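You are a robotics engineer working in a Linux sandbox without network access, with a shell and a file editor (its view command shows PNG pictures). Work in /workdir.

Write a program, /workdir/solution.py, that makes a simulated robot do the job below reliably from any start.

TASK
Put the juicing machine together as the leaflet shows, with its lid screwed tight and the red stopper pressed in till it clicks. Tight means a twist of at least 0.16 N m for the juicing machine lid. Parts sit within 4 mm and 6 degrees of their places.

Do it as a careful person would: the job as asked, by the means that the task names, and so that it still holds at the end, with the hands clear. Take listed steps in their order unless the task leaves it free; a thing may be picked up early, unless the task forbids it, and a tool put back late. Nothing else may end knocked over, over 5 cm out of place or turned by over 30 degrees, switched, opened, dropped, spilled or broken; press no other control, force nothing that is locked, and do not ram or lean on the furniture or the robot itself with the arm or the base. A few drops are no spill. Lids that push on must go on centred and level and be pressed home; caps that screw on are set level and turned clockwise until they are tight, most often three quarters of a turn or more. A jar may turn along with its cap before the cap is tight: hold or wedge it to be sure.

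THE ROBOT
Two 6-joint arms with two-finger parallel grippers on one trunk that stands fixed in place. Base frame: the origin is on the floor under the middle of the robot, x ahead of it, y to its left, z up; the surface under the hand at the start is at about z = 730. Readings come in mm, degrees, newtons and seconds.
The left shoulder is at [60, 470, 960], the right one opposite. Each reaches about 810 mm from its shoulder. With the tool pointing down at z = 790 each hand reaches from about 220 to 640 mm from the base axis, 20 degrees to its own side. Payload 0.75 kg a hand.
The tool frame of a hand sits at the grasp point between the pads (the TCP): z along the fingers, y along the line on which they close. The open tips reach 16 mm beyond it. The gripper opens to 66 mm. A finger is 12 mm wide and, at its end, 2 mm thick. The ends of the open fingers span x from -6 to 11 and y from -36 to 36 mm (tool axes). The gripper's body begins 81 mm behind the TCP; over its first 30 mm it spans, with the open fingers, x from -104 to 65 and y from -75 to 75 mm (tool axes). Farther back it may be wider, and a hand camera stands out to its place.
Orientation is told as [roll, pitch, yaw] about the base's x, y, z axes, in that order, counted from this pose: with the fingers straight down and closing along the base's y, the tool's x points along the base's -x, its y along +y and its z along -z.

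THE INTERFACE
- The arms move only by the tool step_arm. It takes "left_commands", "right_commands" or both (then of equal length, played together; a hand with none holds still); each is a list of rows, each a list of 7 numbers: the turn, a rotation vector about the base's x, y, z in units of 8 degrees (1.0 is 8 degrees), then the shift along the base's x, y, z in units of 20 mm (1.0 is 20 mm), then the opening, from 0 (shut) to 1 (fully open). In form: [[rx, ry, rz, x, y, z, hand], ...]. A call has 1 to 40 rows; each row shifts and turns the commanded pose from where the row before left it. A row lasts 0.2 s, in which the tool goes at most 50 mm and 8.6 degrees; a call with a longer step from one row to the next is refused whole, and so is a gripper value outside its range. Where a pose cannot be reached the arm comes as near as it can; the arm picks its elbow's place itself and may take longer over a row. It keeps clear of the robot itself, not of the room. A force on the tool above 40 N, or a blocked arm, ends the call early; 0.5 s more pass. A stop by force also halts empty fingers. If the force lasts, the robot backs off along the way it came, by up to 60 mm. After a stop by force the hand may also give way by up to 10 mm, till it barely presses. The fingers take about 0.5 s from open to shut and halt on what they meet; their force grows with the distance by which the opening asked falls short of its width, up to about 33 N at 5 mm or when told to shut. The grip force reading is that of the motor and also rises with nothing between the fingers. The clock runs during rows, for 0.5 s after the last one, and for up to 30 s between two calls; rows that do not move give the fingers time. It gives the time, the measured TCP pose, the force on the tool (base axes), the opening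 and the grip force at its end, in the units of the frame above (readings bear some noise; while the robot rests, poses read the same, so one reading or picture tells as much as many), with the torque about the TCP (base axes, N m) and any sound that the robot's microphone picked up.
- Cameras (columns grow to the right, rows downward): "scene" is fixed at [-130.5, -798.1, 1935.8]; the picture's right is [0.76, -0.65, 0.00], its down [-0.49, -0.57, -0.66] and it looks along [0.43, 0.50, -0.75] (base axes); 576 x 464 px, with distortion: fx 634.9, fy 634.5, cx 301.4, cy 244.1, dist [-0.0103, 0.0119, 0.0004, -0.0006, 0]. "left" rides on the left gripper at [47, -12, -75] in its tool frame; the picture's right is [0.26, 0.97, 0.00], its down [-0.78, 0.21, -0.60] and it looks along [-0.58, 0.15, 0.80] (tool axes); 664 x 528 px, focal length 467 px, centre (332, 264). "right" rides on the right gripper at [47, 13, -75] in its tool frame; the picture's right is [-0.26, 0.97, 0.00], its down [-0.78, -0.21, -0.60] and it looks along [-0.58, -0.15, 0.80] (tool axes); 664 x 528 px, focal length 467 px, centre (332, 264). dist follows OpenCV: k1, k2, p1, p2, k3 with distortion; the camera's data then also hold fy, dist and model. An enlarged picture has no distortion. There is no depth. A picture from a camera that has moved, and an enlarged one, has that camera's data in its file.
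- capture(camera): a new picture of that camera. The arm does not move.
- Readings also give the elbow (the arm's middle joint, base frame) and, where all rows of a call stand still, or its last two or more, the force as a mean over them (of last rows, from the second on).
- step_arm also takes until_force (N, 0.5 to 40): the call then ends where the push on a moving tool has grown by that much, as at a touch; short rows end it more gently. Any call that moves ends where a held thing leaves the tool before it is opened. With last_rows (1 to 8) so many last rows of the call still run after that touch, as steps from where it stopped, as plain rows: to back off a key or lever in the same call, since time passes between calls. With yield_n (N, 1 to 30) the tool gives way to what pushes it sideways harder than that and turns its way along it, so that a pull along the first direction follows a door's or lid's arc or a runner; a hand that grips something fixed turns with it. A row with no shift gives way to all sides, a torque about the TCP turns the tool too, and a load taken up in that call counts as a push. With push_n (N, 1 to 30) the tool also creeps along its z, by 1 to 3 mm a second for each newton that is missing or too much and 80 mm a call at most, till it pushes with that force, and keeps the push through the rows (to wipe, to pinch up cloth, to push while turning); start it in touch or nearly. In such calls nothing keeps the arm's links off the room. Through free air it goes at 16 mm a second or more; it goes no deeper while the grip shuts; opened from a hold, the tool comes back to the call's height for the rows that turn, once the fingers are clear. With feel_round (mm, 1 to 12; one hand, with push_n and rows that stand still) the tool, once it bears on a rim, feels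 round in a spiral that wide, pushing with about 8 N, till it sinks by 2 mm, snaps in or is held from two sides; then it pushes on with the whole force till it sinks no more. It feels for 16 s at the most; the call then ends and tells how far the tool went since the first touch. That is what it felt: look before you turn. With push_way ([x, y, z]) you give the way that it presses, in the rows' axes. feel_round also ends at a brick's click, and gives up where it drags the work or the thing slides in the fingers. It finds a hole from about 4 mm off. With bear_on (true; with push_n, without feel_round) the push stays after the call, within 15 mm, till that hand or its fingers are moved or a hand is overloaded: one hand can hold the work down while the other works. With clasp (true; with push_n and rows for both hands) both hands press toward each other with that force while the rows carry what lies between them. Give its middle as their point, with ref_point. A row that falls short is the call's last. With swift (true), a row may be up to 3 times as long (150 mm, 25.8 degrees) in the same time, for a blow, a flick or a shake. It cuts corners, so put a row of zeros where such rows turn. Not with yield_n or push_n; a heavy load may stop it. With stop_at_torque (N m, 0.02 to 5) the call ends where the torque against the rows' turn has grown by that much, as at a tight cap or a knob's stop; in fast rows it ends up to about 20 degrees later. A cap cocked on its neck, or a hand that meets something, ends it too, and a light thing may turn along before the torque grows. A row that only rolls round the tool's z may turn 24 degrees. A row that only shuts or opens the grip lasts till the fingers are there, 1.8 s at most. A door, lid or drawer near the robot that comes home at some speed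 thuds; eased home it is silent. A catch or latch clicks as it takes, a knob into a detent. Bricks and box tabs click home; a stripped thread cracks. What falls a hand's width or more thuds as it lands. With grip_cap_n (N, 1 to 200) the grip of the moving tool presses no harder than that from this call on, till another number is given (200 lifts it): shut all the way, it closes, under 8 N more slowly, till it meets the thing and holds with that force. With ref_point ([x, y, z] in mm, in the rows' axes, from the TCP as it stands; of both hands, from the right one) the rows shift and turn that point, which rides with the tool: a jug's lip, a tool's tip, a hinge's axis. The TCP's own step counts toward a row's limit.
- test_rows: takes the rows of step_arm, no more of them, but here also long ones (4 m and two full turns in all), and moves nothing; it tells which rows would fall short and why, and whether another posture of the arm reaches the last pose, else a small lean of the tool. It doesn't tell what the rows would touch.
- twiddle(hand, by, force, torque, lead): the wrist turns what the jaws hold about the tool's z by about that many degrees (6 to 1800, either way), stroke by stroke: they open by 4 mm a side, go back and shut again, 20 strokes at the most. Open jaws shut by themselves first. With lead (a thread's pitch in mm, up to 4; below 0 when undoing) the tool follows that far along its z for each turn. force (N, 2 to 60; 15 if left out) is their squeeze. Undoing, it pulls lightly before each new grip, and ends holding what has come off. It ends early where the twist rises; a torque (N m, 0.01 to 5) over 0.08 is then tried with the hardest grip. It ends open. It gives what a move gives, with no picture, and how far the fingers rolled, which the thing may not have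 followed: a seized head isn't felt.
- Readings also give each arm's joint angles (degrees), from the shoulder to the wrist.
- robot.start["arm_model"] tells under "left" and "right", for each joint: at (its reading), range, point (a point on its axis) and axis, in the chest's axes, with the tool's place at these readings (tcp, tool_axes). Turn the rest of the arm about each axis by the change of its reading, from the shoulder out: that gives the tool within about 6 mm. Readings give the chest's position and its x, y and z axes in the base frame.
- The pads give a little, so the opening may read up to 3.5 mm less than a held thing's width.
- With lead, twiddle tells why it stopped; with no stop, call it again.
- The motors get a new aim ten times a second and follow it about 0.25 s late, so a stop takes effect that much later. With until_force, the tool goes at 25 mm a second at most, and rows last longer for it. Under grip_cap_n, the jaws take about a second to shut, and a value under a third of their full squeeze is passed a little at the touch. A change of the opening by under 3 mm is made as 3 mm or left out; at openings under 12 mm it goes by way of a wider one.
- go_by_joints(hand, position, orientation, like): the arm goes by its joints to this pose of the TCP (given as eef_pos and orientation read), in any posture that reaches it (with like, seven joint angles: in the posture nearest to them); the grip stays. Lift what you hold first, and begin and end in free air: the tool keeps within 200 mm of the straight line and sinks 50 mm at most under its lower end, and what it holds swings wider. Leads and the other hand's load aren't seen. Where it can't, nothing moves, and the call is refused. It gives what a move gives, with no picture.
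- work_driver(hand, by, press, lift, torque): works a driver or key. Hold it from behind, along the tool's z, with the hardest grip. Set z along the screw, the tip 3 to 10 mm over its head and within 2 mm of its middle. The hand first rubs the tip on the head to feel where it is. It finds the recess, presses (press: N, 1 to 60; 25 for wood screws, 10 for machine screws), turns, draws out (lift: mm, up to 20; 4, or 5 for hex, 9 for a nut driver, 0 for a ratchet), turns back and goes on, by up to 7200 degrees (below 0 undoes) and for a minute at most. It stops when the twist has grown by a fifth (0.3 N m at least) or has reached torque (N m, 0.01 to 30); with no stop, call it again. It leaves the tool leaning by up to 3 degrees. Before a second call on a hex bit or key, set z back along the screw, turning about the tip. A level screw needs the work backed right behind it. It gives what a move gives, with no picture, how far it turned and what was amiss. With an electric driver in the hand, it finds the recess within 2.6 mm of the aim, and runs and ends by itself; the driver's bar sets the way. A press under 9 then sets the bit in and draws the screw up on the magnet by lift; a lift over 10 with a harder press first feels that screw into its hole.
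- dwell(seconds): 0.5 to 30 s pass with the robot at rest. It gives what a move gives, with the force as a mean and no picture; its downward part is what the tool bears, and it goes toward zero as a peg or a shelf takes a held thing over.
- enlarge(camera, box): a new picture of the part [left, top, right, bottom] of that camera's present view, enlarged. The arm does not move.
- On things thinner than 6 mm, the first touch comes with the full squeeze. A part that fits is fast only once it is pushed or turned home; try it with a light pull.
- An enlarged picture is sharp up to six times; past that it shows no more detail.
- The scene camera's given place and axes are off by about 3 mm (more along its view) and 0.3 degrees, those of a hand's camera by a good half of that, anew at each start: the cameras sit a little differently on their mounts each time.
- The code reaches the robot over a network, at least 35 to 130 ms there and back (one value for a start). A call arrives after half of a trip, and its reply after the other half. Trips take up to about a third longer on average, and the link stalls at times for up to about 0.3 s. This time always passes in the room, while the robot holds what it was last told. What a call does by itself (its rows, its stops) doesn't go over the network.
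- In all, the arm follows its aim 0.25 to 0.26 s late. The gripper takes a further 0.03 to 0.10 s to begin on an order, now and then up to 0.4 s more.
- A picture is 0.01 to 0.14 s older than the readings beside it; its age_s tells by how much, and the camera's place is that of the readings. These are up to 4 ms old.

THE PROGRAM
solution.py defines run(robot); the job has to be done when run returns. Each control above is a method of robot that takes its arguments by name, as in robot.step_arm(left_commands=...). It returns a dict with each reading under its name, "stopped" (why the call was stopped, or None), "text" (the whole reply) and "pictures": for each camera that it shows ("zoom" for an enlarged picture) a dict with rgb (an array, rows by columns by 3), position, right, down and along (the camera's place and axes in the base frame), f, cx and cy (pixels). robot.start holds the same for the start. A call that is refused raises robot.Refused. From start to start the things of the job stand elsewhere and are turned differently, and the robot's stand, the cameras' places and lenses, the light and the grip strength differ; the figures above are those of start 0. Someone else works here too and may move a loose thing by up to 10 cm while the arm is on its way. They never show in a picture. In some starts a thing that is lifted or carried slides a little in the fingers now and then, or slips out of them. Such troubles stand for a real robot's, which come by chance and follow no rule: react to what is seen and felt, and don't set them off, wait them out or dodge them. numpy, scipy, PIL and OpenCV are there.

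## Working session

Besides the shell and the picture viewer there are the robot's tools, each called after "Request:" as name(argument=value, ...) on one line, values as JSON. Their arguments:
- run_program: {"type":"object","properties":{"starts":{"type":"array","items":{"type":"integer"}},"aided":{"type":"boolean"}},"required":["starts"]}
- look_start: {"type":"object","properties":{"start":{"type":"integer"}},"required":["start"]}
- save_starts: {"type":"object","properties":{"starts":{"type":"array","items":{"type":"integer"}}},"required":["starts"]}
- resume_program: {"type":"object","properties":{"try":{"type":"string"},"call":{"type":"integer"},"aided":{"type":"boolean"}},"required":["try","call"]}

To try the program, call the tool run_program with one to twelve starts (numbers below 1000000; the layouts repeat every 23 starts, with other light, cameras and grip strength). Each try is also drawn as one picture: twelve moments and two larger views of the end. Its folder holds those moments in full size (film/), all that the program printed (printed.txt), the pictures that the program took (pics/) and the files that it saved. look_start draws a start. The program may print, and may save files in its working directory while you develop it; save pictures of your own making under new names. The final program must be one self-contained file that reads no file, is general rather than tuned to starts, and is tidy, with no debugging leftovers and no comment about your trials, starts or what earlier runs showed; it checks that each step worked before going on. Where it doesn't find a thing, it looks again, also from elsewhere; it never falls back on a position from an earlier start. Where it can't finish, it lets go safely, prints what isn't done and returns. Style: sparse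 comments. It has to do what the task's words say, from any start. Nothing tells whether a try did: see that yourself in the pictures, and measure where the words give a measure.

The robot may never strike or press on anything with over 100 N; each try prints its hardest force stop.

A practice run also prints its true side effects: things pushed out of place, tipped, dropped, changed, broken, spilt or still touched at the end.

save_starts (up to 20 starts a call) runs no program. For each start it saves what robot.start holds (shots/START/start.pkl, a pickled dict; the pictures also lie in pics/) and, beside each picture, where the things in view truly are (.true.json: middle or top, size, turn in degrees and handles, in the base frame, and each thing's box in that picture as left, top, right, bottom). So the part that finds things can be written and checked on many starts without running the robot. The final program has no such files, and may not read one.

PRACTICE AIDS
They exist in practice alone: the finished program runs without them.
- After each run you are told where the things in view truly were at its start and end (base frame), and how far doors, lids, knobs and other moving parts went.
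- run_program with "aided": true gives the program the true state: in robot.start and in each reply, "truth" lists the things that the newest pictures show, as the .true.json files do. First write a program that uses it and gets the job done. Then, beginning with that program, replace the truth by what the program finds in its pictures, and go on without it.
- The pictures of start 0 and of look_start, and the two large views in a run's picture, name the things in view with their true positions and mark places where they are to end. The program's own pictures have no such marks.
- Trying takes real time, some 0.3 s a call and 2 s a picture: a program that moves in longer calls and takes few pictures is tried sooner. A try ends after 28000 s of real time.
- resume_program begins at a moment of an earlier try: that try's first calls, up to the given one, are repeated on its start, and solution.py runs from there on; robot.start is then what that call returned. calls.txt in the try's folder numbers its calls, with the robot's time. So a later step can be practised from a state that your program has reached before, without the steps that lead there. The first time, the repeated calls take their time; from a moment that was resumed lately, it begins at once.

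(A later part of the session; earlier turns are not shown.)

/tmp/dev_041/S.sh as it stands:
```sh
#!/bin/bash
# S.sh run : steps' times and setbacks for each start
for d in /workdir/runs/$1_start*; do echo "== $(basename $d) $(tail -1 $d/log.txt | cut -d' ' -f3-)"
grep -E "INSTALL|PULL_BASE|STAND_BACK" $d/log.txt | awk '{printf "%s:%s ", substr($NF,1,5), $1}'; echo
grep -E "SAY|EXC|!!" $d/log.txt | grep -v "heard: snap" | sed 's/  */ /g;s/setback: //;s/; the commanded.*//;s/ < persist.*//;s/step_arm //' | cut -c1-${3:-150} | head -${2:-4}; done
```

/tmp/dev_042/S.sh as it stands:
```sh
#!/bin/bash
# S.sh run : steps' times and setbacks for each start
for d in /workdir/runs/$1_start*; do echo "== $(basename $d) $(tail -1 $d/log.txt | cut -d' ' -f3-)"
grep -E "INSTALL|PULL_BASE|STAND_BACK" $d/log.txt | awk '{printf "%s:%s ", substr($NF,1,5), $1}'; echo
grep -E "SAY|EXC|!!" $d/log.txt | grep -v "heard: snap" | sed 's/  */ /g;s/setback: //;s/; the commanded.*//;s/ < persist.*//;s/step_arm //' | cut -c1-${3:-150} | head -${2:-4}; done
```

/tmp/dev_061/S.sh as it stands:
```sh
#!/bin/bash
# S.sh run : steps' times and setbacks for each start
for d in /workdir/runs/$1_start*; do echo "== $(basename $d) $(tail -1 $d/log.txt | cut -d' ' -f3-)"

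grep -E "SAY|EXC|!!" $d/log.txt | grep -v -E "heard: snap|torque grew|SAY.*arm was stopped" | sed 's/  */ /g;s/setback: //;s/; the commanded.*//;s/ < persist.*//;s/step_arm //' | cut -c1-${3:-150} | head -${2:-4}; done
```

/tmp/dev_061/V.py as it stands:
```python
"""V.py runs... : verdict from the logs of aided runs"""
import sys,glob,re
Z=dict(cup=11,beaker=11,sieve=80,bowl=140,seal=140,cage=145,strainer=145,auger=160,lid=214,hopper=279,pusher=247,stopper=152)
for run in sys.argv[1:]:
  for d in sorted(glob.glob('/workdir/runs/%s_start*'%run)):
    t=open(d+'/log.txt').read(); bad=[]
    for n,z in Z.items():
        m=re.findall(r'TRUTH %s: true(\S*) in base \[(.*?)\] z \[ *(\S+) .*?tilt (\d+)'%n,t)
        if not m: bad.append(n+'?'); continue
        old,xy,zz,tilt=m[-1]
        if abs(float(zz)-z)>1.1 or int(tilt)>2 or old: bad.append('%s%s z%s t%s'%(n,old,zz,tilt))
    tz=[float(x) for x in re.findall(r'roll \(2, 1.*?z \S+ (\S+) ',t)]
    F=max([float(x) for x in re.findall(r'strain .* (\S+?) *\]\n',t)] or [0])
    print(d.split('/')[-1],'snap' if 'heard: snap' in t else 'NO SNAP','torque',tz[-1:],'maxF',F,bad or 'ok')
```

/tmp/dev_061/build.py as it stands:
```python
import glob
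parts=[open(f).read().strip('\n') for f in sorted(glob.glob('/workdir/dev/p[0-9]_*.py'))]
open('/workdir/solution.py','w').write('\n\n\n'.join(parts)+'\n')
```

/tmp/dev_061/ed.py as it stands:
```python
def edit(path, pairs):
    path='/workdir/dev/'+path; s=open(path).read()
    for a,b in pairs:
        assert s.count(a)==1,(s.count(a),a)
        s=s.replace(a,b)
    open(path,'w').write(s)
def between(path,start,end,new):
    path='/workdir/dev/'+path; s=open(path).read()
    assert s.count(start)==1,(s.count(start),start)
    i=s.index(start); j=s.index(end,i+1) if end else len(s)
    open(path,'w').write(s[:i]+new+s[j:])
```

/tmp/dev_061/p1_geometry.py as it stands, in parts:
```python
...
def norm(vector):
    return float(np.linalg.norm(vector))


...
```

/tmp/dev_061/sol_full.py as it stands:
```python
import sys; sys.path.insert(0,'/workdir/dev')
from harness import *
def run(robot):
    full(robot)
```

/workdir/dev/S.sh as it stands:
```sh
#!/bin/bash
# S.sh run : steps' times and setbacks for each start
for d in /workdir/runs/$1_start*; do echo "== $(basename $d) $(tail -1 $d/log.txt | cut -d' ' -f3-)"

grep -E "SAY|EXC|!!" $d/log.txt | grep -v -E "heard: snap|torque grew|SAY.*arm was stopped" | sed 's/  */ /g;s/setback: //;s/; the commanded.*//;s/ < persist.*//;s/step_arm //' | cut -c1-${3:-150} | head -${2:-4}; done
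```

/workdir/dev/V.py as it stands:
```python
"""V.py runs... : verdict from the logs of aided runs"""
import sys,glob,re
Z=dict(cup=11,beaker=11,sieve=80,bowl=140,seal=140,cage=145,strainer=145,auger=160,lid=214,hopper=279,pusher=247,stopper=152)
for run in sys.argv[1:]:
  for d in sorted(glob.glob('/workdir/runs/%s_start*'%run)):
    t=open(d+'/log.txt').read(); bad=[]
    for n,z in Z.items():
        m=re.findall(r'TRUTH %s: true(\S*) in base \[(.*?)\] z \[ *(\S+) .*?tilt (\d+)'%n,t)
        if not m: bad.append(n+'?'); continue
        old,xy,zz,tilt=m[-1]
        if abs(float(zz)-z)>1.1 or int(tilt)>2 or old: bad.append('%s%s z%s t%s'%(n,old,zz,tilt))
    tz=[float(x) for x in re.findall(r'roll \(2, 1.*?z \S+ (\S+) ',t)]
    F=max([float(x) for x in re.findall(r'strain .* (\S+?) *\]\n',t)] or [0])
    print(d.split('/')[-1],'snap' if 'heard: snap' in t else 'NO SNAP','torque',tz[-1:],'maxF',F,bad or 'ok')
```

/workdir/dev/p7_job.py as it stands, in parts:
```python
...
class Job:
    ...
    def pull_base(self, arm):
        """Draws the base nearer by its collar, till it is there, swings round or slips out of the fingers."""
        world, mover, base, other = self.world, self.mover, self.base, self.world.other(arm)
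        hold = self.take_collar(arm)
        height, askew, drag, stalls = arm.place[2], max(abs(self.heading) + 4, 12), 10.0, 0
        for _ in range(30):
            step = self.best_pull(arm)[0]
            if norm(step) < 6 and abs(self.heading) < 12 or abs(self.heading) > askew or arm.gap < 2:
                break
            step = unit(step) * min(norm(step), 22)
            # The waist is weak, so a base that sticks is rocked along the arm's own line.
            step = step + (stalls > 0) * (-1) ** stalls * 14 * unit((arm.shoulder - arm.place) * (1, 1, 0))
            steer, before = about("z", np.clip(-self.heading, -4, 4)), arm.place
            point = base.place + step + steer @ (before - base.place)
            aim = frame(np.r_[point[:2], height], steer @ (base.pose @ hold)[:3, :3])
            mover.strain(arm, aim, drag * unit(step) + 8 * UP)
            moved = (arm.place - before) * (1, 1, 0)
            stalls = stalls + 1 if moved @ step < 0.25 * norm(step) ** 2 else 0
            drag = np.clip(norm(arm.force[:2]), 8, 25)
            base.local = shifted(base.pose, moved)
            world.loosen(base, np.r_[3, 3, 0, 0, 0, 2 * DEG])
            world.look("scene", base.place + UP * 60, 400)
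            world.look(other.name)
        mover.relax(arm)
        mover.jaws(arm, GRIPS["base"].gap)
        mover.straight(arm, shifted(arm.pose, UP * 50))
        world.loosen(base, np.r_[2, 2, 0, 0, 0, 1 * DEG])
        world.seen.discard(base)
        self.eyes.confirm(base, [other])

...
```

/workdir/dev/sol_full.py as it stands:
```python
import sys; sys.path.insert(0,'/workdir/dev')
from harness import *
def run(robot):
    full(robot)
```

Request:
run_program(starts=[133,14,1,2,4,5], aided=true)

```text
start 133: the program ran to its end; ended at 896 s after 828 calls; force stops 0; side effects: none; picture: runs/062_start133/film.png
truly, at the start (base frame, mm): juicing machine base middle [534.0, 56.0, 823.0], turned -89.0 degrees; pulp cup middle [541.0, -413.0, 782.0], turned -88.0 degrees; juice beaker middle [535.0, -213.0, 782.0], turned -88.0 degrees; froth sieve middle [453.0, -316.0, 750.0], turned -88.0 degrees; juicing bowl middle [608.0, 465.0, 777.0], turned -89.0 degrees; shaft seal middle [290.0, -153.0, 740.0], turned -43.0 degrees; wiper cage middle [661.0, -235.0, 766.0], turned -88.0 degrees; strainer basket middle [665.0, -385.0, 772.0], turned -88.0 degrees; juicing auger middle [514.0, 309.0, 775.0], turned -89.0 degrees; feed hopper middle [639.0, 310.0, 757.0], turned -89.0 degrees; food pusher middle [416.0, 349.0, 780.0], turned -161.0 degrees; juicing machine lid middle [442.0, 471.0, 775.0], turned -89.0 degrees; spout stopper middle [449.0, -392.0, 746.0], turned -129.0 degrees; juicing machine fittings tray middle [563.0, -313.0, 734.0], turned -88.0 degrees
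truly, at the end (base frame, mm): juicing machine base middle [333.0, 43.0, 823.0], turned -91.0 degrees; pulp cup middle [268.0, 115.0, 789.0], turned -66.0 degrees; juice beaker middle [268.0, -27.0, 788.0], turned 155.0 degrees; froth sieve middle [269.0, -26.0, 825.0], turned -10.0 degrees; juicing bowl middle [354.0, 44.0, 912.0], turned -92.0 degrees; feed hopper middle [373.0, 43.0, 1031.0], turned -176.0 degrees; food pusher middle [373.0, 43.0, 1022.0], turned -23.0 degrees; juicing machine lid middle [373.0, 42.0, 985.0], turned 105.0 degrees; spout stopper middle [280.0, -17.0, 898.0], turned -167.0 degrees

start 14: the program ran to its end; ended at 953 s after 909 calls; force stops 0; side effects: none; picture: runs/062_start14/film.png
truly, at the start (base frame, mm): juicing machine base middle [522.0, 4.0, 823.0], turned -94.0 degrees; pulp cup middle [419.0, -436.0, 782.0], turned 9.0 degrees; juice beaker middle [470.0, -215.0, 782.0], turned -90.0 degrees; froth sieve middle [385.0, -315.0, 750.0], turned -90.0 degrees; juicing bowl middle [569.0, 380.0, 777.0], turned -90.0 degrees; shaft seal middle [266.0, -210.0, 740.0], turned -93.0 degrees; wiper cage middle [595.0, -240.0, 766.0], turned -90.0 degrees; strainer basket middle [552.0, -430.0, 772.0], turned -90.0 degrees; juicing auger middle [473.0, 225.0, 775.0], turned -90.0 degrees; feed hopper middle [598.0, 225.0, 757.0], turned -90.0 degrees; food pusher middle [378.0, 263.0, 780.0], turned 124.0 degrees; juicing machine lid middle [403.0, 388.0, 775.0], turned -90.0 degrees; spout stopper middle [340.0, -393.0, 746.0], turned -50.0 degrees; juicing machine fittings tray middle [495.0, -315.0, 734.0], turned -90.0 degrees; juicing machine parts tray middle [495.0, 315.0, 734.0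], turned -90.0 degrees
truly, at the end (base frame, mm): juicing machine base middle [322.0, -29.0, 823.0], turned -98.0 degrees; pulp cup middle [269.0, 52.0, 788.0], turned 68.0 degrees; juice beaker middle [248.0, -89.0, 788.0], turned 177.0 degrees; froth sieve middle [249.0, -88.0, 825.0], turned -177.0 degrees; juicing bowl middle [342.0, -30.0, 912.0], turned -101.0 degrees; feed hopper middle [361.0, -35.0, 1031.0], turned 145.0 degrees; food pusher middle [360.0, -35.0, 1022.0], turned 61.0 degrees; juicing machine lid middle [360.0, -34.0, 985.0], turned -25.0 degrees; spout stopper middle [260.0, -79.0, 898.0], turned -119.0 degrees

start 1: the program ran to its end; ended at 1015 s after 885 calls; force stops 0; side effects: none; picture: runs/062_start1/film.png
truly, at the start (base frame, mm): juicing machine base middle [575.0, 52.0, 823.0], turned -84.0 degrees; pulp cup middle [532.0, -383.0, 782.0], turned -91.0 degrees; juice beaker middle [534.0, -183.0, 782.0], turned -91.0 degrees; froth sieve middle [448.0, -282.0, 750.0], turned -91.0 degrees; juicing bowl middle [614.0, 450.0, 777.0], turned -87.0 degrees; shaft seal middle [267.0, -129.0, 740.0], turned 99.0 degrees; wiper cage middle [659.0, -209.0, 766.0], turned -91.0 degrees; strainer basket middle [652.0, -373.0, 772.0], turned -3.0 degrees; juicing auger middle [526.0, 290.0, 775.0], turned -87.0 degrees; feed hopper middle [651.0, 296.0, 757.0], turned -87.0 degrees; food pusher middle [422.0, 304.0, 780.0], turned -87.0 degrees; juicing machine lid middle [448.0, 449.0, 775.0], turned -87.0 degrees; spout stopper middle [371.0, -379.0, 744.0], turned 179.0 degrees; juicing machine fittings tray middle [558.0, -283.0, 734.0], turned -91.0 degrees; juicing machine parts tray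 middle [543.0, 381.0, 734.0], turned -87.0 degrees
truly, at the end (base frame, mm): juicing machine base middle [331.0, 33.0, 823.0], turned -92.0 degrees; pulp cup middle [269.0, 106.0, 789.0], turned -117.0 degrees; juice beaker middle [264.0, -36.0, 788.0], turned -142.0 degrees; froth sieve middle [265.0, -35.0, 825.0], turned 134.0 degrees; juicing bowl middle [352.0, 33.0, 912.0], turned -92.0 degrees; feed hopper middle [370.0, 33.0, 1031.0], turned -176.0 degrees; food pusher middle [371.0, 32.0, 1022.0], turned -13.0 degrees; juicing machine lid middle [370.0, 32.0, 985.0], turned -126.0 degrees; spout stopper middle [278.0, -27.0, 898.0], turned -98.0 degrees

start 2: the program ran to its end; ended at 937 s after 869 calls; force stops 0; side effects: none; picture: runs/062_start2/film.png
truly, at the start (base frame, mm): juicing machine base middle [553.0, 98.0, 823.0], turned -92.0 degrees; pulp cup middle [538.0, -353.0, 782.0], turned -82.0 degrees; juice beaker middle [511.0, -155.0, 782.0], turned -82.0 degrees; froth sieve middle [440.0, -265.0, 750.0], turned -82.0 degrees; juicing bowl middle [607.0, 502.0, 777.0], turned -92.0 degrees; shaft seal middle [297.0, -203.0, 740.0], turned -174.0 degrees; wiper cage middle [638.0, -163.0, 766.0], turned -82.0 degrees; strainer basket middle [689.0, -335.0, 772.0], turned -69.0 degrees; juicing auger middle [505.0, 350.0, 775.0], turned -92.0 degrees; feed hopper middle [630.0, 346.0, 757.0], turned -92.0 degrees; food pusher middle [403.0, 374.0, 780.0], turned -92.0 degrees; juicing machine lid middle [441.0, 516.0, 775.0], turned -92.0 degrees; spout stopper middle [293.0, -292.0, 741.0], turned 140.0 degrees; juicing machine fittings tray middle [549.0, -250.0, 734.0], turned -82.0 degrees
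truly, at the end (base frame, mm): juicing machine base middle [323.0, 43.0, 823.0], turned -91.0 degrees; pulp cup middle [259.0, 116.0, 789.0], turned -66.0 degrees; juice beaker middle [258.0, -27.0, 788.0], turned -176.0 degrees; froth sieve middle [258.0, -26.0, 825.0], turned 175.0 degrees; juicing bowl middle [343.0, 44.0, 912.0], turned -93.0 degrees; feed hopper middle [362.0, 43.0, 1031.0], turned -77.0 degrees; food pusher middle [362.0, 42.0, 1022.0], turned 88.0 degrees; juicing machine lid middle [362.0, 42.0, 985.0], turned 115.0 degrees; spout stopper middle [268.0, -15.0, 898.0], turned 177.0 degrees; juicing machine fittings tray middle [549.0, -250.0, 734.0], turned -82.0 degrees

start 4: the program ran to its end; ended at 938 s after 786 calls; force stops 0; side effects: none; picture: runs/062_start4/film.png
truly, at the start (base frame, mm): juicing machine base middle [500.0, 47.0, 823.0], turned -85.0 degrees; pulp cup middle [523.0, -427.0, 782.0], turned -90.0 degrees; juice beaker middle [522.0, -227.0, 782.0], turned -90.0 degrees; froth sieve middle [437.0, -327.0, 750.0], turned -90.0 degrees; juicing bowl middle [613.0, 438.0, 777.0], turned -89.0 degrees; shaft seal middle [260.0, -98.0, 740.0], turned -55.0 degrees; wiper cage middle [647.0, -251.0, 766.0], turned -90.0 degrees; strainer basket middle [647.0, -401.0, 772.0], turned -90.0 degrees; juicing auger middle [520.0, 280.0, 775.0], turned -89.0 degrees; feed hopper middle [645.0, 283.0, 757.0], turned -89.0 degrees; food pusher middle [391.0, 307.0, 780.0], turned -123.0 degrees; juicing machine lid middle [446.0, 441.0, 775.0], turned -89.0 degrees; spout stopper middle [512.0, -313.0, 746.0], turned -86.0 degrees; juicing machine fittings tray middle [547.0, -327.0, 734.0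], turned -90.0 degrees
truly, at the end (base frame, mm): juicing machine base middle [336.0, 48.0, 823.0], turned -94.0 degrees; pulp cup middle [278.0, 125.0, 789.0], turned -17.0 degrees; juice beaker middle [267.0, -18.0, 788.0], turned 125.0 degrees; froth sieve middle [267.0, -17.0, 825.0], turned -18.0 degrees; juicing bowl middle [357.0, 47.0, 912.0], turned -96.0 degrees; feed hopper middle [375.0, 45.0, 1031.0], turned -92.0 degrees; food pusher middle [375.0, 46.0, 1022.0], turned 23.0 degrees; juicing machine lid middle [375.0, 45.0, 985.0], turned 115.0 degrees; spout stopper middle [279.0, -8.0, 898.0], turned 159.0 degrees

start 5: the program ran to its end; ended at 964 s after 820 calls; force stops 0; side effects: none; picture: runs/062_start5/film.png
truly, at the start (base frame, mm): juicing machine base middle [503.0, 58.0, 823.0], turned -90.0 degrees; pulp cup middle [520.0, -365.0, 782.0], turned -90.0 degrees; juice beaker middle [520.0, -165.0, 782.0], turned -90.0 degrees; froth sieve middle [401.0, -317.0, 750.0], turned -71.0 degrees; juicing bowl middle [618.0, 463.0, 777.0], turned -96.0 degrees; shaft seal middle [544.0, -287.0, 744.0], turned -76.0 degrees; wiper cage middle [645.0, -190.0, 766.0], turned -90.0 degrees; strainer basket middle [645.0, -340.0, 772.0], turned -90.0 degrees; juicing auger middle [506.0, 318.0, 775.0], turned -96.0 degrees; feed hopper middle [631.0, 305.0, 757.0], turned -96.0 degrees; food pusher middle [406.0, 349.0, 780.0], turned -96.0 degrees; juicing machine lid middle [454.0, 488.0, 775.0], turned -96.0 degrees; spout stopper middle [302.0, -183.0, 741.0], turned 169.0 degrees; juicing machine fittings tray middle [545.0, -265.0, 734.0], turned -90.0 degrees; juicing machine parts tray middle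 [538.0, 405.0, 734.0], turned -96.0 degrees
truly, at the end (base frame, mm): juicing machine base middle [330.0, 42.0, 823.0], turned -97.0 degrees; pulp cup middle [275.0, 122.0, 789.0], turned 27.0 degrees; juice beaker middle [257.0, -20.0, 788.0], turned -134.0 degrees; froth sieve middle [257.0, -19.0, 825.0], turned -163.0 degrees; juicing bowl middle [351.0, 41.0, 912.0], turned -99.0 degrees; feed hopper middle [369.0, 39.0, 1031.0], turned -149.0 degrees; food pusher middle [369.0, 38.0, 1022.0], turned 122.0 degrees; juicing machine lid middle [369.0, 37.0, 985.0], turned -150.0 degrees; spout stopper middle [270.0, -10.0, 898.0], turned -63.0 degrees; juicing machine parts tray middle [538.0, 405.0, 734.0], turned -96.0 degrees
```

```bash
cd /workdir; cp /tmp/solution_062.py solution.py; python3 dev/V.py 062; bash dev/S.sh 062 6 170; for s in 133 14 1 2 4 5; do echo "== $s"; grep -E "PULL_BASE|MOVE|CHECKPOINT pull" runs/062_start$s/log.txt | head -8; awk '/INSTALL seal/{f=1} /CHECKPOINT seal/{f=0} f' runs/062_start$s/log.txt | grep -E "choose|RELEASE|PRESS|free seal|TRUTH" | cut -c1-190 | sed 's/  */ /g' | tail -9; done
```

```text
062_start1 snap torque [0.46] maxF 23.7 ok
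062_start133 snap torque [0.47] maxF 28.2 ok
062_start14 snap torque [0.53] maxF 25.1 ok
062_start2 snap torque [0.41] maxF 34.7 ok
062_start4 snap torque [0.52] maxF 25.0 ok
062_start5 snap torque [0.41] maxF 26.4 ok
== 062_start1 cpu 107 mem 339
== 062_start133 #828 cpu 97 mem 322
== 062_start14 #909 cpu 105 mem 345
== 062_start2 #869 cpu 101 mem 351
 98 #75 SAY the cup is not where it was approach:282 < pick:293 < bring:670 < install:734 < next_part:796 < attempt:785
== 062_start4 #786 cpu 98 mem 351
== 062_start5 #820 cpu 97 mem 338
== 133
  27 #19 PULL_BASE left
  77 #65 CHECKPOINT pull
 334 #298 RELEASE right
 338 #303 free seal 0.64 in base [ 0.4 -0.5] z 151.6 off 0.7 z 11.6 tilt 0.7 | true in base [ 2.5 -0.3] z [150. 170.] tilt 1 yaw -28
 338 #303 PRESS seal
 350 #310 free seal 0.72 in base [ 0.4 -0.4] z 151.2 off 0.5 z 11.2 tilt 0.5 | true in base [ 2.5 -0.3] z [150. 170.] tilt 1 yaw -28
 367 #327 free seal 0.82 in base [ 0.8 -0.2] z 140.2 off 0.8 z 0.2 tilt 0.5 | true in base [ 2.5 -0.3] z [140. 159.] tilt 0 yaw -28
 367 #327 PRESS seal
 367 #331 free seal 0.79 in base [ 0.8 -0.2] z 140.2 off 0.8 z 0.2 tilt 0.7 | true in base [ 2.5 -0.3] z [140. 159.] tilt 0 yaw -28
 385 #348 free seal 0.81 in base [ 0.9 -0.3] z 140.1 off 0.9 z 0.1 tilt 0.4 | true in base [ 2.5 -0.3] z [140. 159.] tilt 0 yaw -28
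 385 #348 TRUTH seal: true in base [ 2.5 -0.3] z [140. 159.] tilt 0 yaw -28;
== 14
  27 #19 PULL_BASE right
  78 #64 CHECKPOINT pull
 393 #386 RELEASE right
 397 #391 free seal 0.72 in base [0.4 0.4] z 152.7 off 0.5 z 12.7 tilt 1.4 | true in base [1.8 0.5] z [152. 172.] tilt 1 yaw 133
 397 #391 PRESS seal
 400 #396 free seal 0.71 in base [0.5 0.4] z 153.0 off 0.5 z 12.9 tilt 1.4 | true in base [1.8 0.5] z [152. 172.] tilt 1 yaw 133
 416 #411 free seal 0.77 in base [0.2 0.5] z 140.3 off 0.5 z 0.3 tilt 0.1 | true in base [1.8 0.5] z [140. 159.] tilt 0 yaw 133
 416 #411 PRESS seal
 416 #415 free seal 0.73 in base [0.2 0.5] z 140.2 off 0.5 z 0.2 tilt 0.1 | true in base [1.8 0.5] z [140. 159.] tilt 0 yaw 133
 436 #433 free seal 0.77 in base [0.2 0.5] z 140.3 off 0.5 z 0.3 tilt 0.2 | true in base [1.8 0.5] z [140. 159.] tilt 0 yaw 133
 436 #433 TRUTH seal: true in base [1.8 0.5] z [140. 159.] tilt 0 yaw 133;
== 1
  39 #21  MOVE seal
  72 #46 PULL_BASE left
 168 #153 CHECKPOINT pull
 418 #376 RELEASE right
 422 #381 free seal 0.75 in base [-0.3 0.4] z 151.5 off 0.6 z 11.5 tilt 0.6 | true in base [ 1.5 -0.3] z [151. 171.] tilt 1 yaw -39
 422 #381 PRESS seal
 435 #388 free seal 0.76 in base [-0.4 0.4] z 151.6 off 0.7 z 11.6 tilt 0.7 | true in base [ 1.5 -0.3] z [151. 171.] tilt 1 yaw -39
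 452 #404 free seal 0.79 in base [ 0.1 -0.1] z 140.5 off 0.0 z 0.5 tilt 0.6 | true in base [ 2.5 -0.3] z [140. 160.] tilt 1 yaw -40
 452 #404 PRESS seal
 452 #408 free seal 0.77 in base [ 0.1 -0. ] z 140.5 off 0.0 z 0.5 tilt 0.6 | true in base [ 2.5 -0.3] z [140. 160.] tilt 1 yaw -40
 469 #422 free seal 0.80 in base [ 0.3 -0. ] z 140.3 off 0.2 z 0.3 tilt 0.4 | true in base [ 2.5 -0.3] z [140. 159.] tilt 0 yaw -40
 469 #422 TRUTH seal: true in base [ 2.5 -0.3] z [140. 159.] tilt 0 yaw -40;
== 2
  27 #19 PULL_BASE left
  81 #67 CHECKPOINT pull
 426 #399 free seal 0.62 in base [-0.4 -1.5] z 148.8 off 0.2 z 8.8 tilt 9.8 | true in base [ 1.5 -1.3] z [145. 172.] tilt 11 yaw 50
 426 #402 free seal 0.61 in base [-0.4 -1.4] z 148.8 off 0.3 z 8.8 tilt 10.0 | true in base [ 1.5 -1.3] z [145. 172.] tilt 11 yaw 50
 426 #402 PRESS seal
 426 #406 free seal 0.78 in base [-0.4 -1.3] z 148.9 off 0.4 z 8.9 tilt 10.5 | true in base [ 1.5 -1.3] z [145. 172.] tilt 11 yaw 50
 446 #422 free seal 0.77 in base [ 0.1 -0.8] z 140.2 off 0.8 z 0.2 tilt 0.1 | true in base [ 2.5 -0.3] z [140. 159.] tilt 0 yaw 49
 446 #422 PRESS seal
 446 #426 free seal 0.75 in base [ 0.1 -0.8] z 140.2 off 0.8 z 0.2 tilt 0.1 | true in base [ 2.5 -0.3] z [140. 159.] tilt 0 yaw 49
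 463 #441 free seal 0.78 in base [ 0.1 -0.8] z 140.1 off 0.8 z 0.1 tilt 0.1 | true in base [ 2.5 -0.3] z [140. 159.] tilt 0 yaw 49
 463 #441 TRUTH seal: true in base [ 2.5 -0.3] z [140. 159.] tilt 0 yaw 49;
== 4
  41 #21  MOVE seal
  76 #46 PULL_BASE left
 118 #87 CHECKPOINT pull
 377 #308 RELEASE right
 381 #313 free seal 0.59 in base [ 1.3 -1.5] z 152.6 off 1.8 z 12.6 tilt 1.4 | true in base [ 2.6 -0.2] z [148. 175.] tilt 9 yaw -98
 381 #313 PRESS seal
 393 #320 free seal 0.38 in base [ 0.9 -1.1] z 152.1 off 1.0 z 12.1 tilt 3.0 | true in base [ 2.6 -0.2] z [148. 175.] tilt 9 yaw -98
 413 #338 free seal 0.79 in base [ 0.3 -0.7] z 140.1 off 0.8 z 0.1 tilt 0.0 | true in base [ 2.6 -0.2] z [140. 159.] tilt 0 yaw -98
 413 #338 PRESS seal
 413 #342 free seal 0.74 in base [ 0.3 -0.7] z 140.1 off 0.8 z 0.1 tilt 0.2 | true in base [ 2.6 -0.2] z [140. 159.] tilt 0 yaw -98
 434 #359 free seal 0.78 in base [ 0.3 -0.8] z 140.1 off 0.9 z 0.1 tilt 0.1 | true in base [ 2.6 -0.2] z [140. 159.] tilt 0 yaw -98
 434 #359 TRUTH seal: true in base [ 2.6 -0.2] z [140. 159.] tilt 0 yaw -98;
== 5
  28 #19 PULL_BASE left
  82 #64 CHECKPOINT pull
 382 #321 RELEASE right
 386 #326 free seal 0.59 in base [-0.3 1.5] z 152.7 off 1.4 z 12.7 tilt 1.6 | true in base [1.7 0.8] z [148. 174.] tilt 8 yaw 132
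 386 #326 PRESS seal
 398 #333 free seal 0.49 in base [-0.4 1.3] z 152.8 off 1.0 z 12.8 tilt 2.7 | true in base [1.7 0.8] z [148. 174.] tilt 8 yaw 132
 417 #350 free seal 0.80 in base [-0.3 -0.1] z 140.1 off 0.3 z 0.1 tilt 0.0 | true in base [ 1.8 -0.2] z [140. 159.] tilt 0 yaw 133
 417 #350 PRESS seal
 422 #355 free seal 0.73 in base [-0.3 0. ] z 140.4 off 0.4 z 0.4 tilt 0.3 | true in base [ 1.8 -0.2] z [140. 159.] tilt 0 yaw 133
 441 #372 free seal 0.78 in base [-0.4 -0. ] z 140.5 off 0.4 z 0.5 tilt 0.3 | true in base [ 1.8 -0.2] z [140. 159.] tilt 0 yaw 133
 441 #372 TRUTH seal: true in base [ 1.8 -0.2] z [140. 159.] tilt 0 yaw 133;
```

```bash
cd /workdir; awk '/INSTALL seal/{f=1} /CHECKPOINT seal/{f=0} f' runs/062_start2/log.txt | grep -v -E "look|strain" | cut -c1-170 | sed 's/  */ /g' | head -70; echo; grep " pull " runs/062_start1/log.txt | cut -c1-170 | sed 's/  */ /g' | uniq | head -50
```

```text
 325 #297 INSTALL seal
 325 #297 INSPECT seal
 328 #299 refind seal True [ 290.7 -203.9 730. ] tilt 0 | true [297.0, -203.0, 740.0] 0
 328 #299 choose seal cost 7.1 z at pick [-0.07 -0.27 -0.96] put [ 0.24 0.13 -0.96] [357. 39. 896.]
 328 #299 WATCH left seal
 330 #300 jaws 66.0 -> 65.9 0.1
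 335 #302 PICK right seal
 335 #302 APPROACH right seal
 337 #305 free seal 0.84 in base [ -62.2 -246.1] z -0.6 | true in base [ -59.2 -246.4] z [ 0. 19.] tilt 0 yaw -83
 339 #306 jaws 49 -> 48.7 0.1
 341 #307 reach right [ 1. -0.4 -0.1] [-0.4 0.2 0.4]
 341 #309 free seal 0.77 in base [ -62.3 -246.1] z -0.6 | true in base [ -59.2 -246.4] z [ 0. 19.] tilt 0 yaw -83
 343 #311 reach right [-1. -0.6 0.7] [ 0.1 -0. -0. ]
 345 #312 jaws 0 -> 35.1 3.5
 347 #315 held seal 0.67 in base [ -60.5 -244.9] z 29.0 F [ 0.5 0.8 -2.9] | true in base [ -58.2 -244.4] z [30. 49.] tilt 1 yaw -84
 347 #315 LOWER right
 355 #319 held seal 0.65 in base [ -3.1 -10.7] z 245.8 off 10.7 z 105.8 tilt 0.9 F [-2.1 -6.4 -1.6] | true in base [ -0.3 -10.4] z [245. 265.] tilt 2 yaw 49
 358 #321 reach right [ 1.2 -0.8 0.2] [ 0.1 0. -0.2]
 361 #323 reach right [ 0.9 0.1 -0.5] [-0. -0.6 0.1]
 361 #326 held seal 0.64 in base [-0.4 -1.5] z 188.4 off 1.4 z 48.4 tilt 0.8 F [-2.5 -6. -1. ] | true in base [ 1.5 -1.3] z [188. 208.] tilt 1 yaw 49
 366 #330 reach right [ 0.2 -0.8 -1. ] [ 0.1 -0.2 -0.4]
 367 #331 nudge right z 209.8 [-1.6 -0.7 -2.7] [-0.1 0.1 0.1] [0. 0.2 1.9]
 368 #332 nudge right z 202.5 [-0.2 0.1 1.6] [ 0.1 -0.3 0. ] [0.5 2.4 1.3]
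 369 #333 nudge right z 200.3 [-0.1 -0.1 -0.8] [-0. -0.3 0. ] [1.2 1.8 0.8]
 370 #334 nudge right z 199.9 [-0.7 -0.2 -3.4] [-0. -0.1 0.1] [0.2 0.7 1.8]
 371 #335 nudge right z 196.7 [ 0.1 -0.6 -3.1] [-0.2 -0.4 -0. ] [-0.4 -0.6 1. ]
 372 #339 held seal 0.79 in base [ 1.3 -0.4] z 177.3 off 1.2 z 37.3 tilt 0.7 F [-2.7 -2.8 -1.2] | true in base [ 3.5 -0.3] z [177. 197.] tilt 1 yaw 49
 375 #342 reach right [ 0.1 0.6 -2.5] [0.2 0.2 0.2]
 375 #345 held seal 0.78 in base [ 0. -1.7] z 191.1 off 1.5 z 51.1 tilt 0.3 F [-0.1 -2. -1.3] | true in base [ 1.5 -1.3] z [191. 210.] tilt 0 yaw 49
 382 #351 reach right [-0.1 -1.2 -4. ] [-0.7 -0.3 -0.1]
 383 #352 nudge right z 210.8 [-1.8 0.4 -0.9] [-0.2 0.3 0. ] [0.2 1.7 1.5]
 384 #353 nudge right z 204.0 [-1.1 0.3 2.9] [-0.2 0.4 -0.1] [1.2 2. 1.3]
 385 #354 nudge right z 203.6 [ 0.2 0.6 -2.6] [-0.2 -0.1 -0.1] [1.4 2.2 0.4]
 386 #355 nudge right z 198.1 [ 0.7 0.9 -0.1] [-0.1 -0.2 -0.3] [1.3 3.2 0. ]
 387 #356 nudge right z 195.3 [ 0.3 0.4 -0.3] [-0.3 -0. -0.3] [-0.4 0.2 0.5]
 388 #360 held seal 0.77 in base [-0.5 -1.3] z 168.7 off 1.3 z 28.7 tilt 0.4 F [3.4 7.4 0.2] | true in base [ 1.5 -1.3] z [168. 188.] tilt 0 yaw 49
 388 #360 RELEASE right
 389 #361 jaws 49 -> 48.7 0.1
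 391 #362 LOCATE seal
 391 #365 free seal 0.59 in base [-0.5 -1.7] z 153.9 off 1.5 z 13.9 tilt 1.3 | true in base [ 1.5 -1.3] z [149. 175.] tilt 9 yaw 49
 391 #365 PRESS seal
 391 #365 WATCH right seal
 393 #366 jaws 66.0 -> 65.7 0.1
 403 #372 free seal 0.40 in base [-0.7 -1.5] z 153.3 off 1.2 z 13.3 tilt 3.0 | true in base [ 1.5 -1.3] z [149. 175.] tilt 9 yaw 49
 405 #373 jaws 28 -> 28.0 0.1
 407 #375 reach left [ 0.5 0.1 -0.8] [0.8 0.2 0.2]
 426 #390 LOCATE seal
 426 #393 free seal 0.41 in base [ 0.8 -3.8] z 138.8 off 3.7 z -1.2 tilt 1.2 | true in base [ 1.5 -1.3] z [145. 172.] tilt 11 yaw 50
 426 #396 free seal 0.42 in base [ 0.2 -3.3] z 141.5 off 3.2 z 1.5 tilt 0.7 | true in base [ 1.5 -1.3] z [145. 172.] tilt 11 yaw 50
 426 #399 free seal 0.62 in base [-0.4 -1.5] z 148.8 off 0.2 z 8.8 tilt 9.8 | true in base [ 1.5 -1.3] z [145. 172.] tilt 11 yaw 50
 426 #402 free seal 0.61 in base [-0.4 -1.4] z 148.8 off 0.3 z 8.8 tilt 10.0 | true in base [ 1.5 -1.3] z [145. 172.] tilt 11 yaw 50
 426 #402 PRESS seal
 426 #402 WATCH right seal
 426 #406 free seal 0.78 in base [-0.4 -1.3] z 148.9 off 0.4 z 8.9 tilt 10.5 | true in base [ 1.5 -1.3] z [145. 172.] tilt 11 yaw 50
 430 #407 jaws 28 -> 28.0 0.0
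 432 #408 reach left [ 0.3 -0.4 1. ] [-0.1 -0.5 -0. ]
 446 #419 LOCATE seal
 446 #422 free seal 0.77 in base [ 0.1 -0.8] z 140.2 off 0.8 z 0.2 tilt 0.1 | true in base [ 2.5 -0.3] z [140. 159.] tilt 0 yaw 49
 446 #422 PRESS seal
 446 #422 WATCH right seal
 446 #426 free seal 0.75 in base [ 0.1 -0.8] z 140.2 off 0.8 z 0.2 tilt 0.1 | true in base [ 2.5 -0.3] z [140. 159.] tilt 0 yaw 49
 449 #427 jaws 28 -> 28.0 0.1
 452 #429 reach left [ 0.5 -0.2 1.4] [-0.3 -0.2 -0. ]
 463 #438 LOCATE seal
 463 #441 free seal 0.78 in base [ 0.1 -0.8] z 140.1 off 0.8 z 0.1 tilt 0.1 | true in base [ 2.5 -0.3] z [140. 159.] tilt 0 yaw 49
 463 #441 TRUTH seal: true in base [ 2.5 -0.3] z [140. 159.] tilt 0 yaw 49;

 28 #19 pull [-250. -13. 0.] 1.4 base [618.7 55. 730.1] 5.5 true [612. 56.] 6.0 [array([ 0.9, -1.9, -0.1]), array([ 3.4, 2.1, -0.2])]
 28 #19 pull [-274. -58. 0.] 36.9 base [618.7 55. 730.1] 5.5 true [612. 56.] 6.0 [array([ 0.9, -1.9, -0.1]), array([ 3.4, 2.1, -0.2])]
 72 #46 pull [-250. -13. 0.] 1.6 base [618.6 53.7 730.3] 5.5 true [612. 56.] 6.0 [array([ 0.3, 0.2, -0.6]), array([ 1.2, 0.3, -2.9])]
 91 #58 pull [-250. -13. 0.] 1.5 base [618.2 55.1 729.8] 5.6 true [612. 56.] 6.0 [array([-3.6, 4.4, 7. ]), array([ 0.2, 0.9, -1. ])]
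 93 #61 pull [-235. -12. 0.] 1.3 base [604.5 54.5 729.7] 2.3 true [597. 56.] 3.0 [array([18.6, -3.6, -7.7]), array([ 1.1, 1. , -0.8])]
 96 #64 pull [-210. -11. 0.] 1.6 base [579.9 50.8 729.3] 1.1 true [569. 49.] 2.0 [array([15.2, 1.5, -7.2]), array([ 0.5, 0.7, -1. ])]
 99 #67 pull [-185. 0. 0.] 1.1 base [554.9 43.6 729.3] 0.3 true [548. 44.] 1.0 [array([14.1, -0.2, -8.8]), array([ 0.3, 0.9, -0.7])]
 102 #70 pull [-160. 8. 0.] 1.2 base [532.5 39.8 729.3] 0.2 true [525. 40.] 1.0 [array([13.4, 2. , -6.6]), array([ 1.5, 1.4, -1. ])]
 104 #73 pull [-145. 8. 0.] 1.1 base [514.2 38.2 729.3] -0.5 true [508. 38.] 0.0 [array([14.6, -1. , -9.3]), array([ 0.5, -0.2, 0. ])]
 107 #76 pull [-119. 13. 0.] 1.1 base [491.8 35.7 729.2] -0.2 true [484. 36.] 1.0 [array([12.8, 0.9, -2.1]), array([ 1.2, 0.6, -0.4])]
 109 #79 pull [-99. 10. 0.] 0.9 base [471.1 33.1 729.2] -0.9 true [464. 33.] 0.0 [array([14.4, -1.2, -8.5]), array([-0.2, 0.9, 0. ])]
 112 #82 pull [-79. 13. 0.] 0.9 base [451.9 32. 729.1] 0.0 true [442. 30.] 1.0 [array([13.3, 3.2, -7.5]), array([ 0.3, 0. , -0.4])]
 114 #85 pull [-58. 16. 0.] 0.9 base [431.1 29.2 729.2] -0.4 true [424. 28.] 0.0 [array([13.3, -1.2, -8.4]), array([ 0.6, 0.7, -0.3])]
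 117 #88 pull [-42. 16. 0.] 0.8 base [413.5 29.3 729.2] -1.1 true [408. 28.] 0.0 [array([14.2, -2.1, -9.2]), array([ 0.9, 0.4, -0.9])]
 119 #91 pull [-27. 12. 0.] 0.9 base [396.3 32.3 729.2] -1.1 true [390. 31.] 0.0 [array([13.1, -2.4, -8.7]), array([1. , 0.6, 0.1])]
 121 #94 pull [-7. 7. 0.] 0.8 base [379.3 35.8 729.3] -1.2 true [372. 34.] 0.0 [array([ 11.1, -1.2, -10.4]), array([1. , 1.2, 0.1])]
 124 #97 pull [-5. 9. 0.] 0.7 base [376.1 36.7 729.4] -1.4 true [369. 34.] -1.0 [array([ 10.6, -9.8, -10.3]), array([-0.3, 1. , 0.1])]
 126 #100 pull [-18. 18. 0.] 0.9 base [389.5 25.4 729.4] -1.4 true [373. 27.] 3.0 [array([ -2.6, 4.5, -16.4]), array([ 0.1, 1.2, -1.3])]
 128 #103 pull [ 5. 14. 0.] 0.8 base [365.8 29.9 729.4] -1.4 true [358. 28.] 0.0 [array([ 1.7, -3.8, -11.4]), array([-0.3, 0.1, 0.2])]
 131 #106 pull [ 5. 14. 0.] 0.7 base [366.1 31.1 729.5] -2.5 true [358. 29.] -2.0 [array([-2.3, -7.4, -7.9]), array([0.6, 0.7, 0.1])]
 133 #109 pull [-17. 11. 0.] 0.8 base [386.7 35.1 729.6] -0.7 true [374. 28.] 0.0 [array([-7. , 1. , -9.7]), array([-0.4, 0.5, 0.7])]
 135 #112 pull [ 3. 15. 0.] 0.8 base [368.5 31.2 729.6] -1.9 true [361. 29.] -1.0 [array([ 4.8, -1.7, -15.1]), array([ 0.2, -0.2, -0.6])]
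 138 #115 pull [ 5. 14. 0.] 0.8 base [367.1 32.7 729.6] -3.4 true [359. 31.] -2.0 [array([-1. , -8.7, -8.8]), array([0.2, 0.7, 0.2])]
 140 #118 pull [-6. 19. 0.] 0.8 base [377.3 25.4 729.7] 0.3 true [378. 29.] 0.0 [array([-7. , 2.3, -8.9]), array([ 0.4, 0.2, -0.2])]
 142 #121 pull [-2. 10. 0.] 0.7 base [372.4 33.7 729.6] -2.1 true [366. 32.] -2.0 [array([-2.3, -6.3, -6.6]), array([0.4, 0.4, 0. ])]
 145 #124 pull [ 0. 10. 0.] 0.7 base [371.1 34. 729.7] -2.4 true [364. 32.] -2.0 [array([-1.1, -3.1, -6. ]), array([ 0.6, -0.2, -0.1])]
 147 #127 pull [-6. 19. 0.] 0.9 base [377. 24.1 729.8] 1.5 true [377. 28.] 2.0 [array([-5.7, 5.1, -8.1]), array([ 0.4, 0.3, -0.2])]
 149 #130 pull [ 1. 10. 0.] 0.7 base [370.1 33.3 729.9] -1.3 true [363. 31.] -1.0 [array([-2.7, -6.9, -6.1]), array([-0.4, 0.8, -0.2])]
 152 #133 pull [ 2. 10. 0.] 0.8 base [369. 33.4 729.8] -2.0 true [362. 31.] -1.0 [array([-3.7, -3.3, -4.6]), array([ 0.7, -0.6, -0.3])]
 154 #136 pull [-3. 20. 0.] 0.9 base [373.8 22.9 730. ] 2.6 true [374. 27.] 3.0 [array([-8.6, 4.4, -6.6]), array([ 0.7, 0.4, -0.5])]
 156 #139 pull [ 4. 14. 0.] 0.8 base [367.1 29.7 729.9] -0.9 true [364. 30.] 0.0 [array([-4.8, -8.1, -2.6]), array([-0.3, 0.1, -0.9])]
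 158 #142 pull [ 5. 14. 0.] 0.7 base [367.4 31.1 729.9] -1.7 true [363. 30.] -1.0 [array([-4.5, -8.2, -3.2]), array([ 0.2, -0.3, 0.9])]
 161 #145 pull [-10. 17. 0.] 0.9 base [381.9 26.2 730. ] 0.5 true [381. 30.] 1.0 [array([-9.9, 3.9, -4.3]), array([-0.2, 0.4, -0.6])]
 168 #153 pull [-4. 9. 0.] 0.7 base [374.8 34. 729.8] -1.7 true [368. 32.] -1.0 [array([ 0.2, 0. , -3.4]), array([-0.2, 0.6, -0.4])]
 168 #153 pull [-16. -58. 0.] 9.7 base [374.8 34. 729.8] -1.7 true [368. 32.] -1.0 [array([ 0.2, 0. , -3.4]), array([-0.2, 0.6, -0.4])]
 220 #197 pull [-4. 14. 0.] 0.8 base [375.6 32.2 730. ] -1.8 true [368. 32.] -1.0 [array([ 0.1, -0.2, -0.3]), array([ 0.1, -0.3, -1.8])]
 220 #197 pull [-16. -58. 0.] 8.9 base [375.6 32.2 730. ] -1.8 true [368. 32.] -1.0 [array([ 0.1, -0.2, -0.3]), array([ 0.1, -0.3, -1.8])]
 266 #243 pull [-5. 14. 0.] 0.8 base [376. 32.5 730.3] -1.9 true [368. 32.] -1.0 [array([0.3, 0.8, 0.8]), array([ 0.6, 1.5, -2.2])]
 266 #243 pull [-16. -58. 0.] 8.6 base [376. 32.5 730.3] -1.9 true [368. 32.] -1.0 [array([0.3, 0.8, 0.8]), array([ 0.6, 1.5, -2.2])]
 313 #288 pull [-5. 14. 0.] 0.8 base [376.2 32. 730.4] -2.0 true [368. 32.] -1.0 [array([ 0.1, -0.4, -1.1]), array([-0.2, 0.8, -2.3])]
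 313 #288 pull [-16. -58. 0.] 8.4 base [376.2 32. 730.4] -2.0 true [368. 32.] -1.0 [array([ 0.1, -0.4, -1.1]), array([-0.2, 0.8, -2.3])]
```

```bash
cd /workdir; cat > /tmp/e1.py <<'EOF'
import sys; sys.path.insert(0,'/workdir/dev')
from ed import *
edit('p7_job.py',[("""            if norm(step) < 6 and abs(self.heading) < 12 or abs(self.heading) > askew or arm.gap < 2:
                break
""","""            arrived = norm(step) < (16 if stalls else 6) and abs(self.heading) < 12
            if arrived or abs(self.heading) > askew or arm.gap < 2:
                break
""")])
EOF
python3 /tmp/e1.py; python3 dev/build.py; cp solution.py /tmp/solution_063.py; cp dev/sol_full.py solution.py; grep -n "arrived" dev/p7_job.py
```

```text
619:            arrived = norm(step) < (16 if stalls else 6) and abs(self.heading) < 12
620:            if arrived or abs(self.heading) > askew or arm.gap < 2:
```

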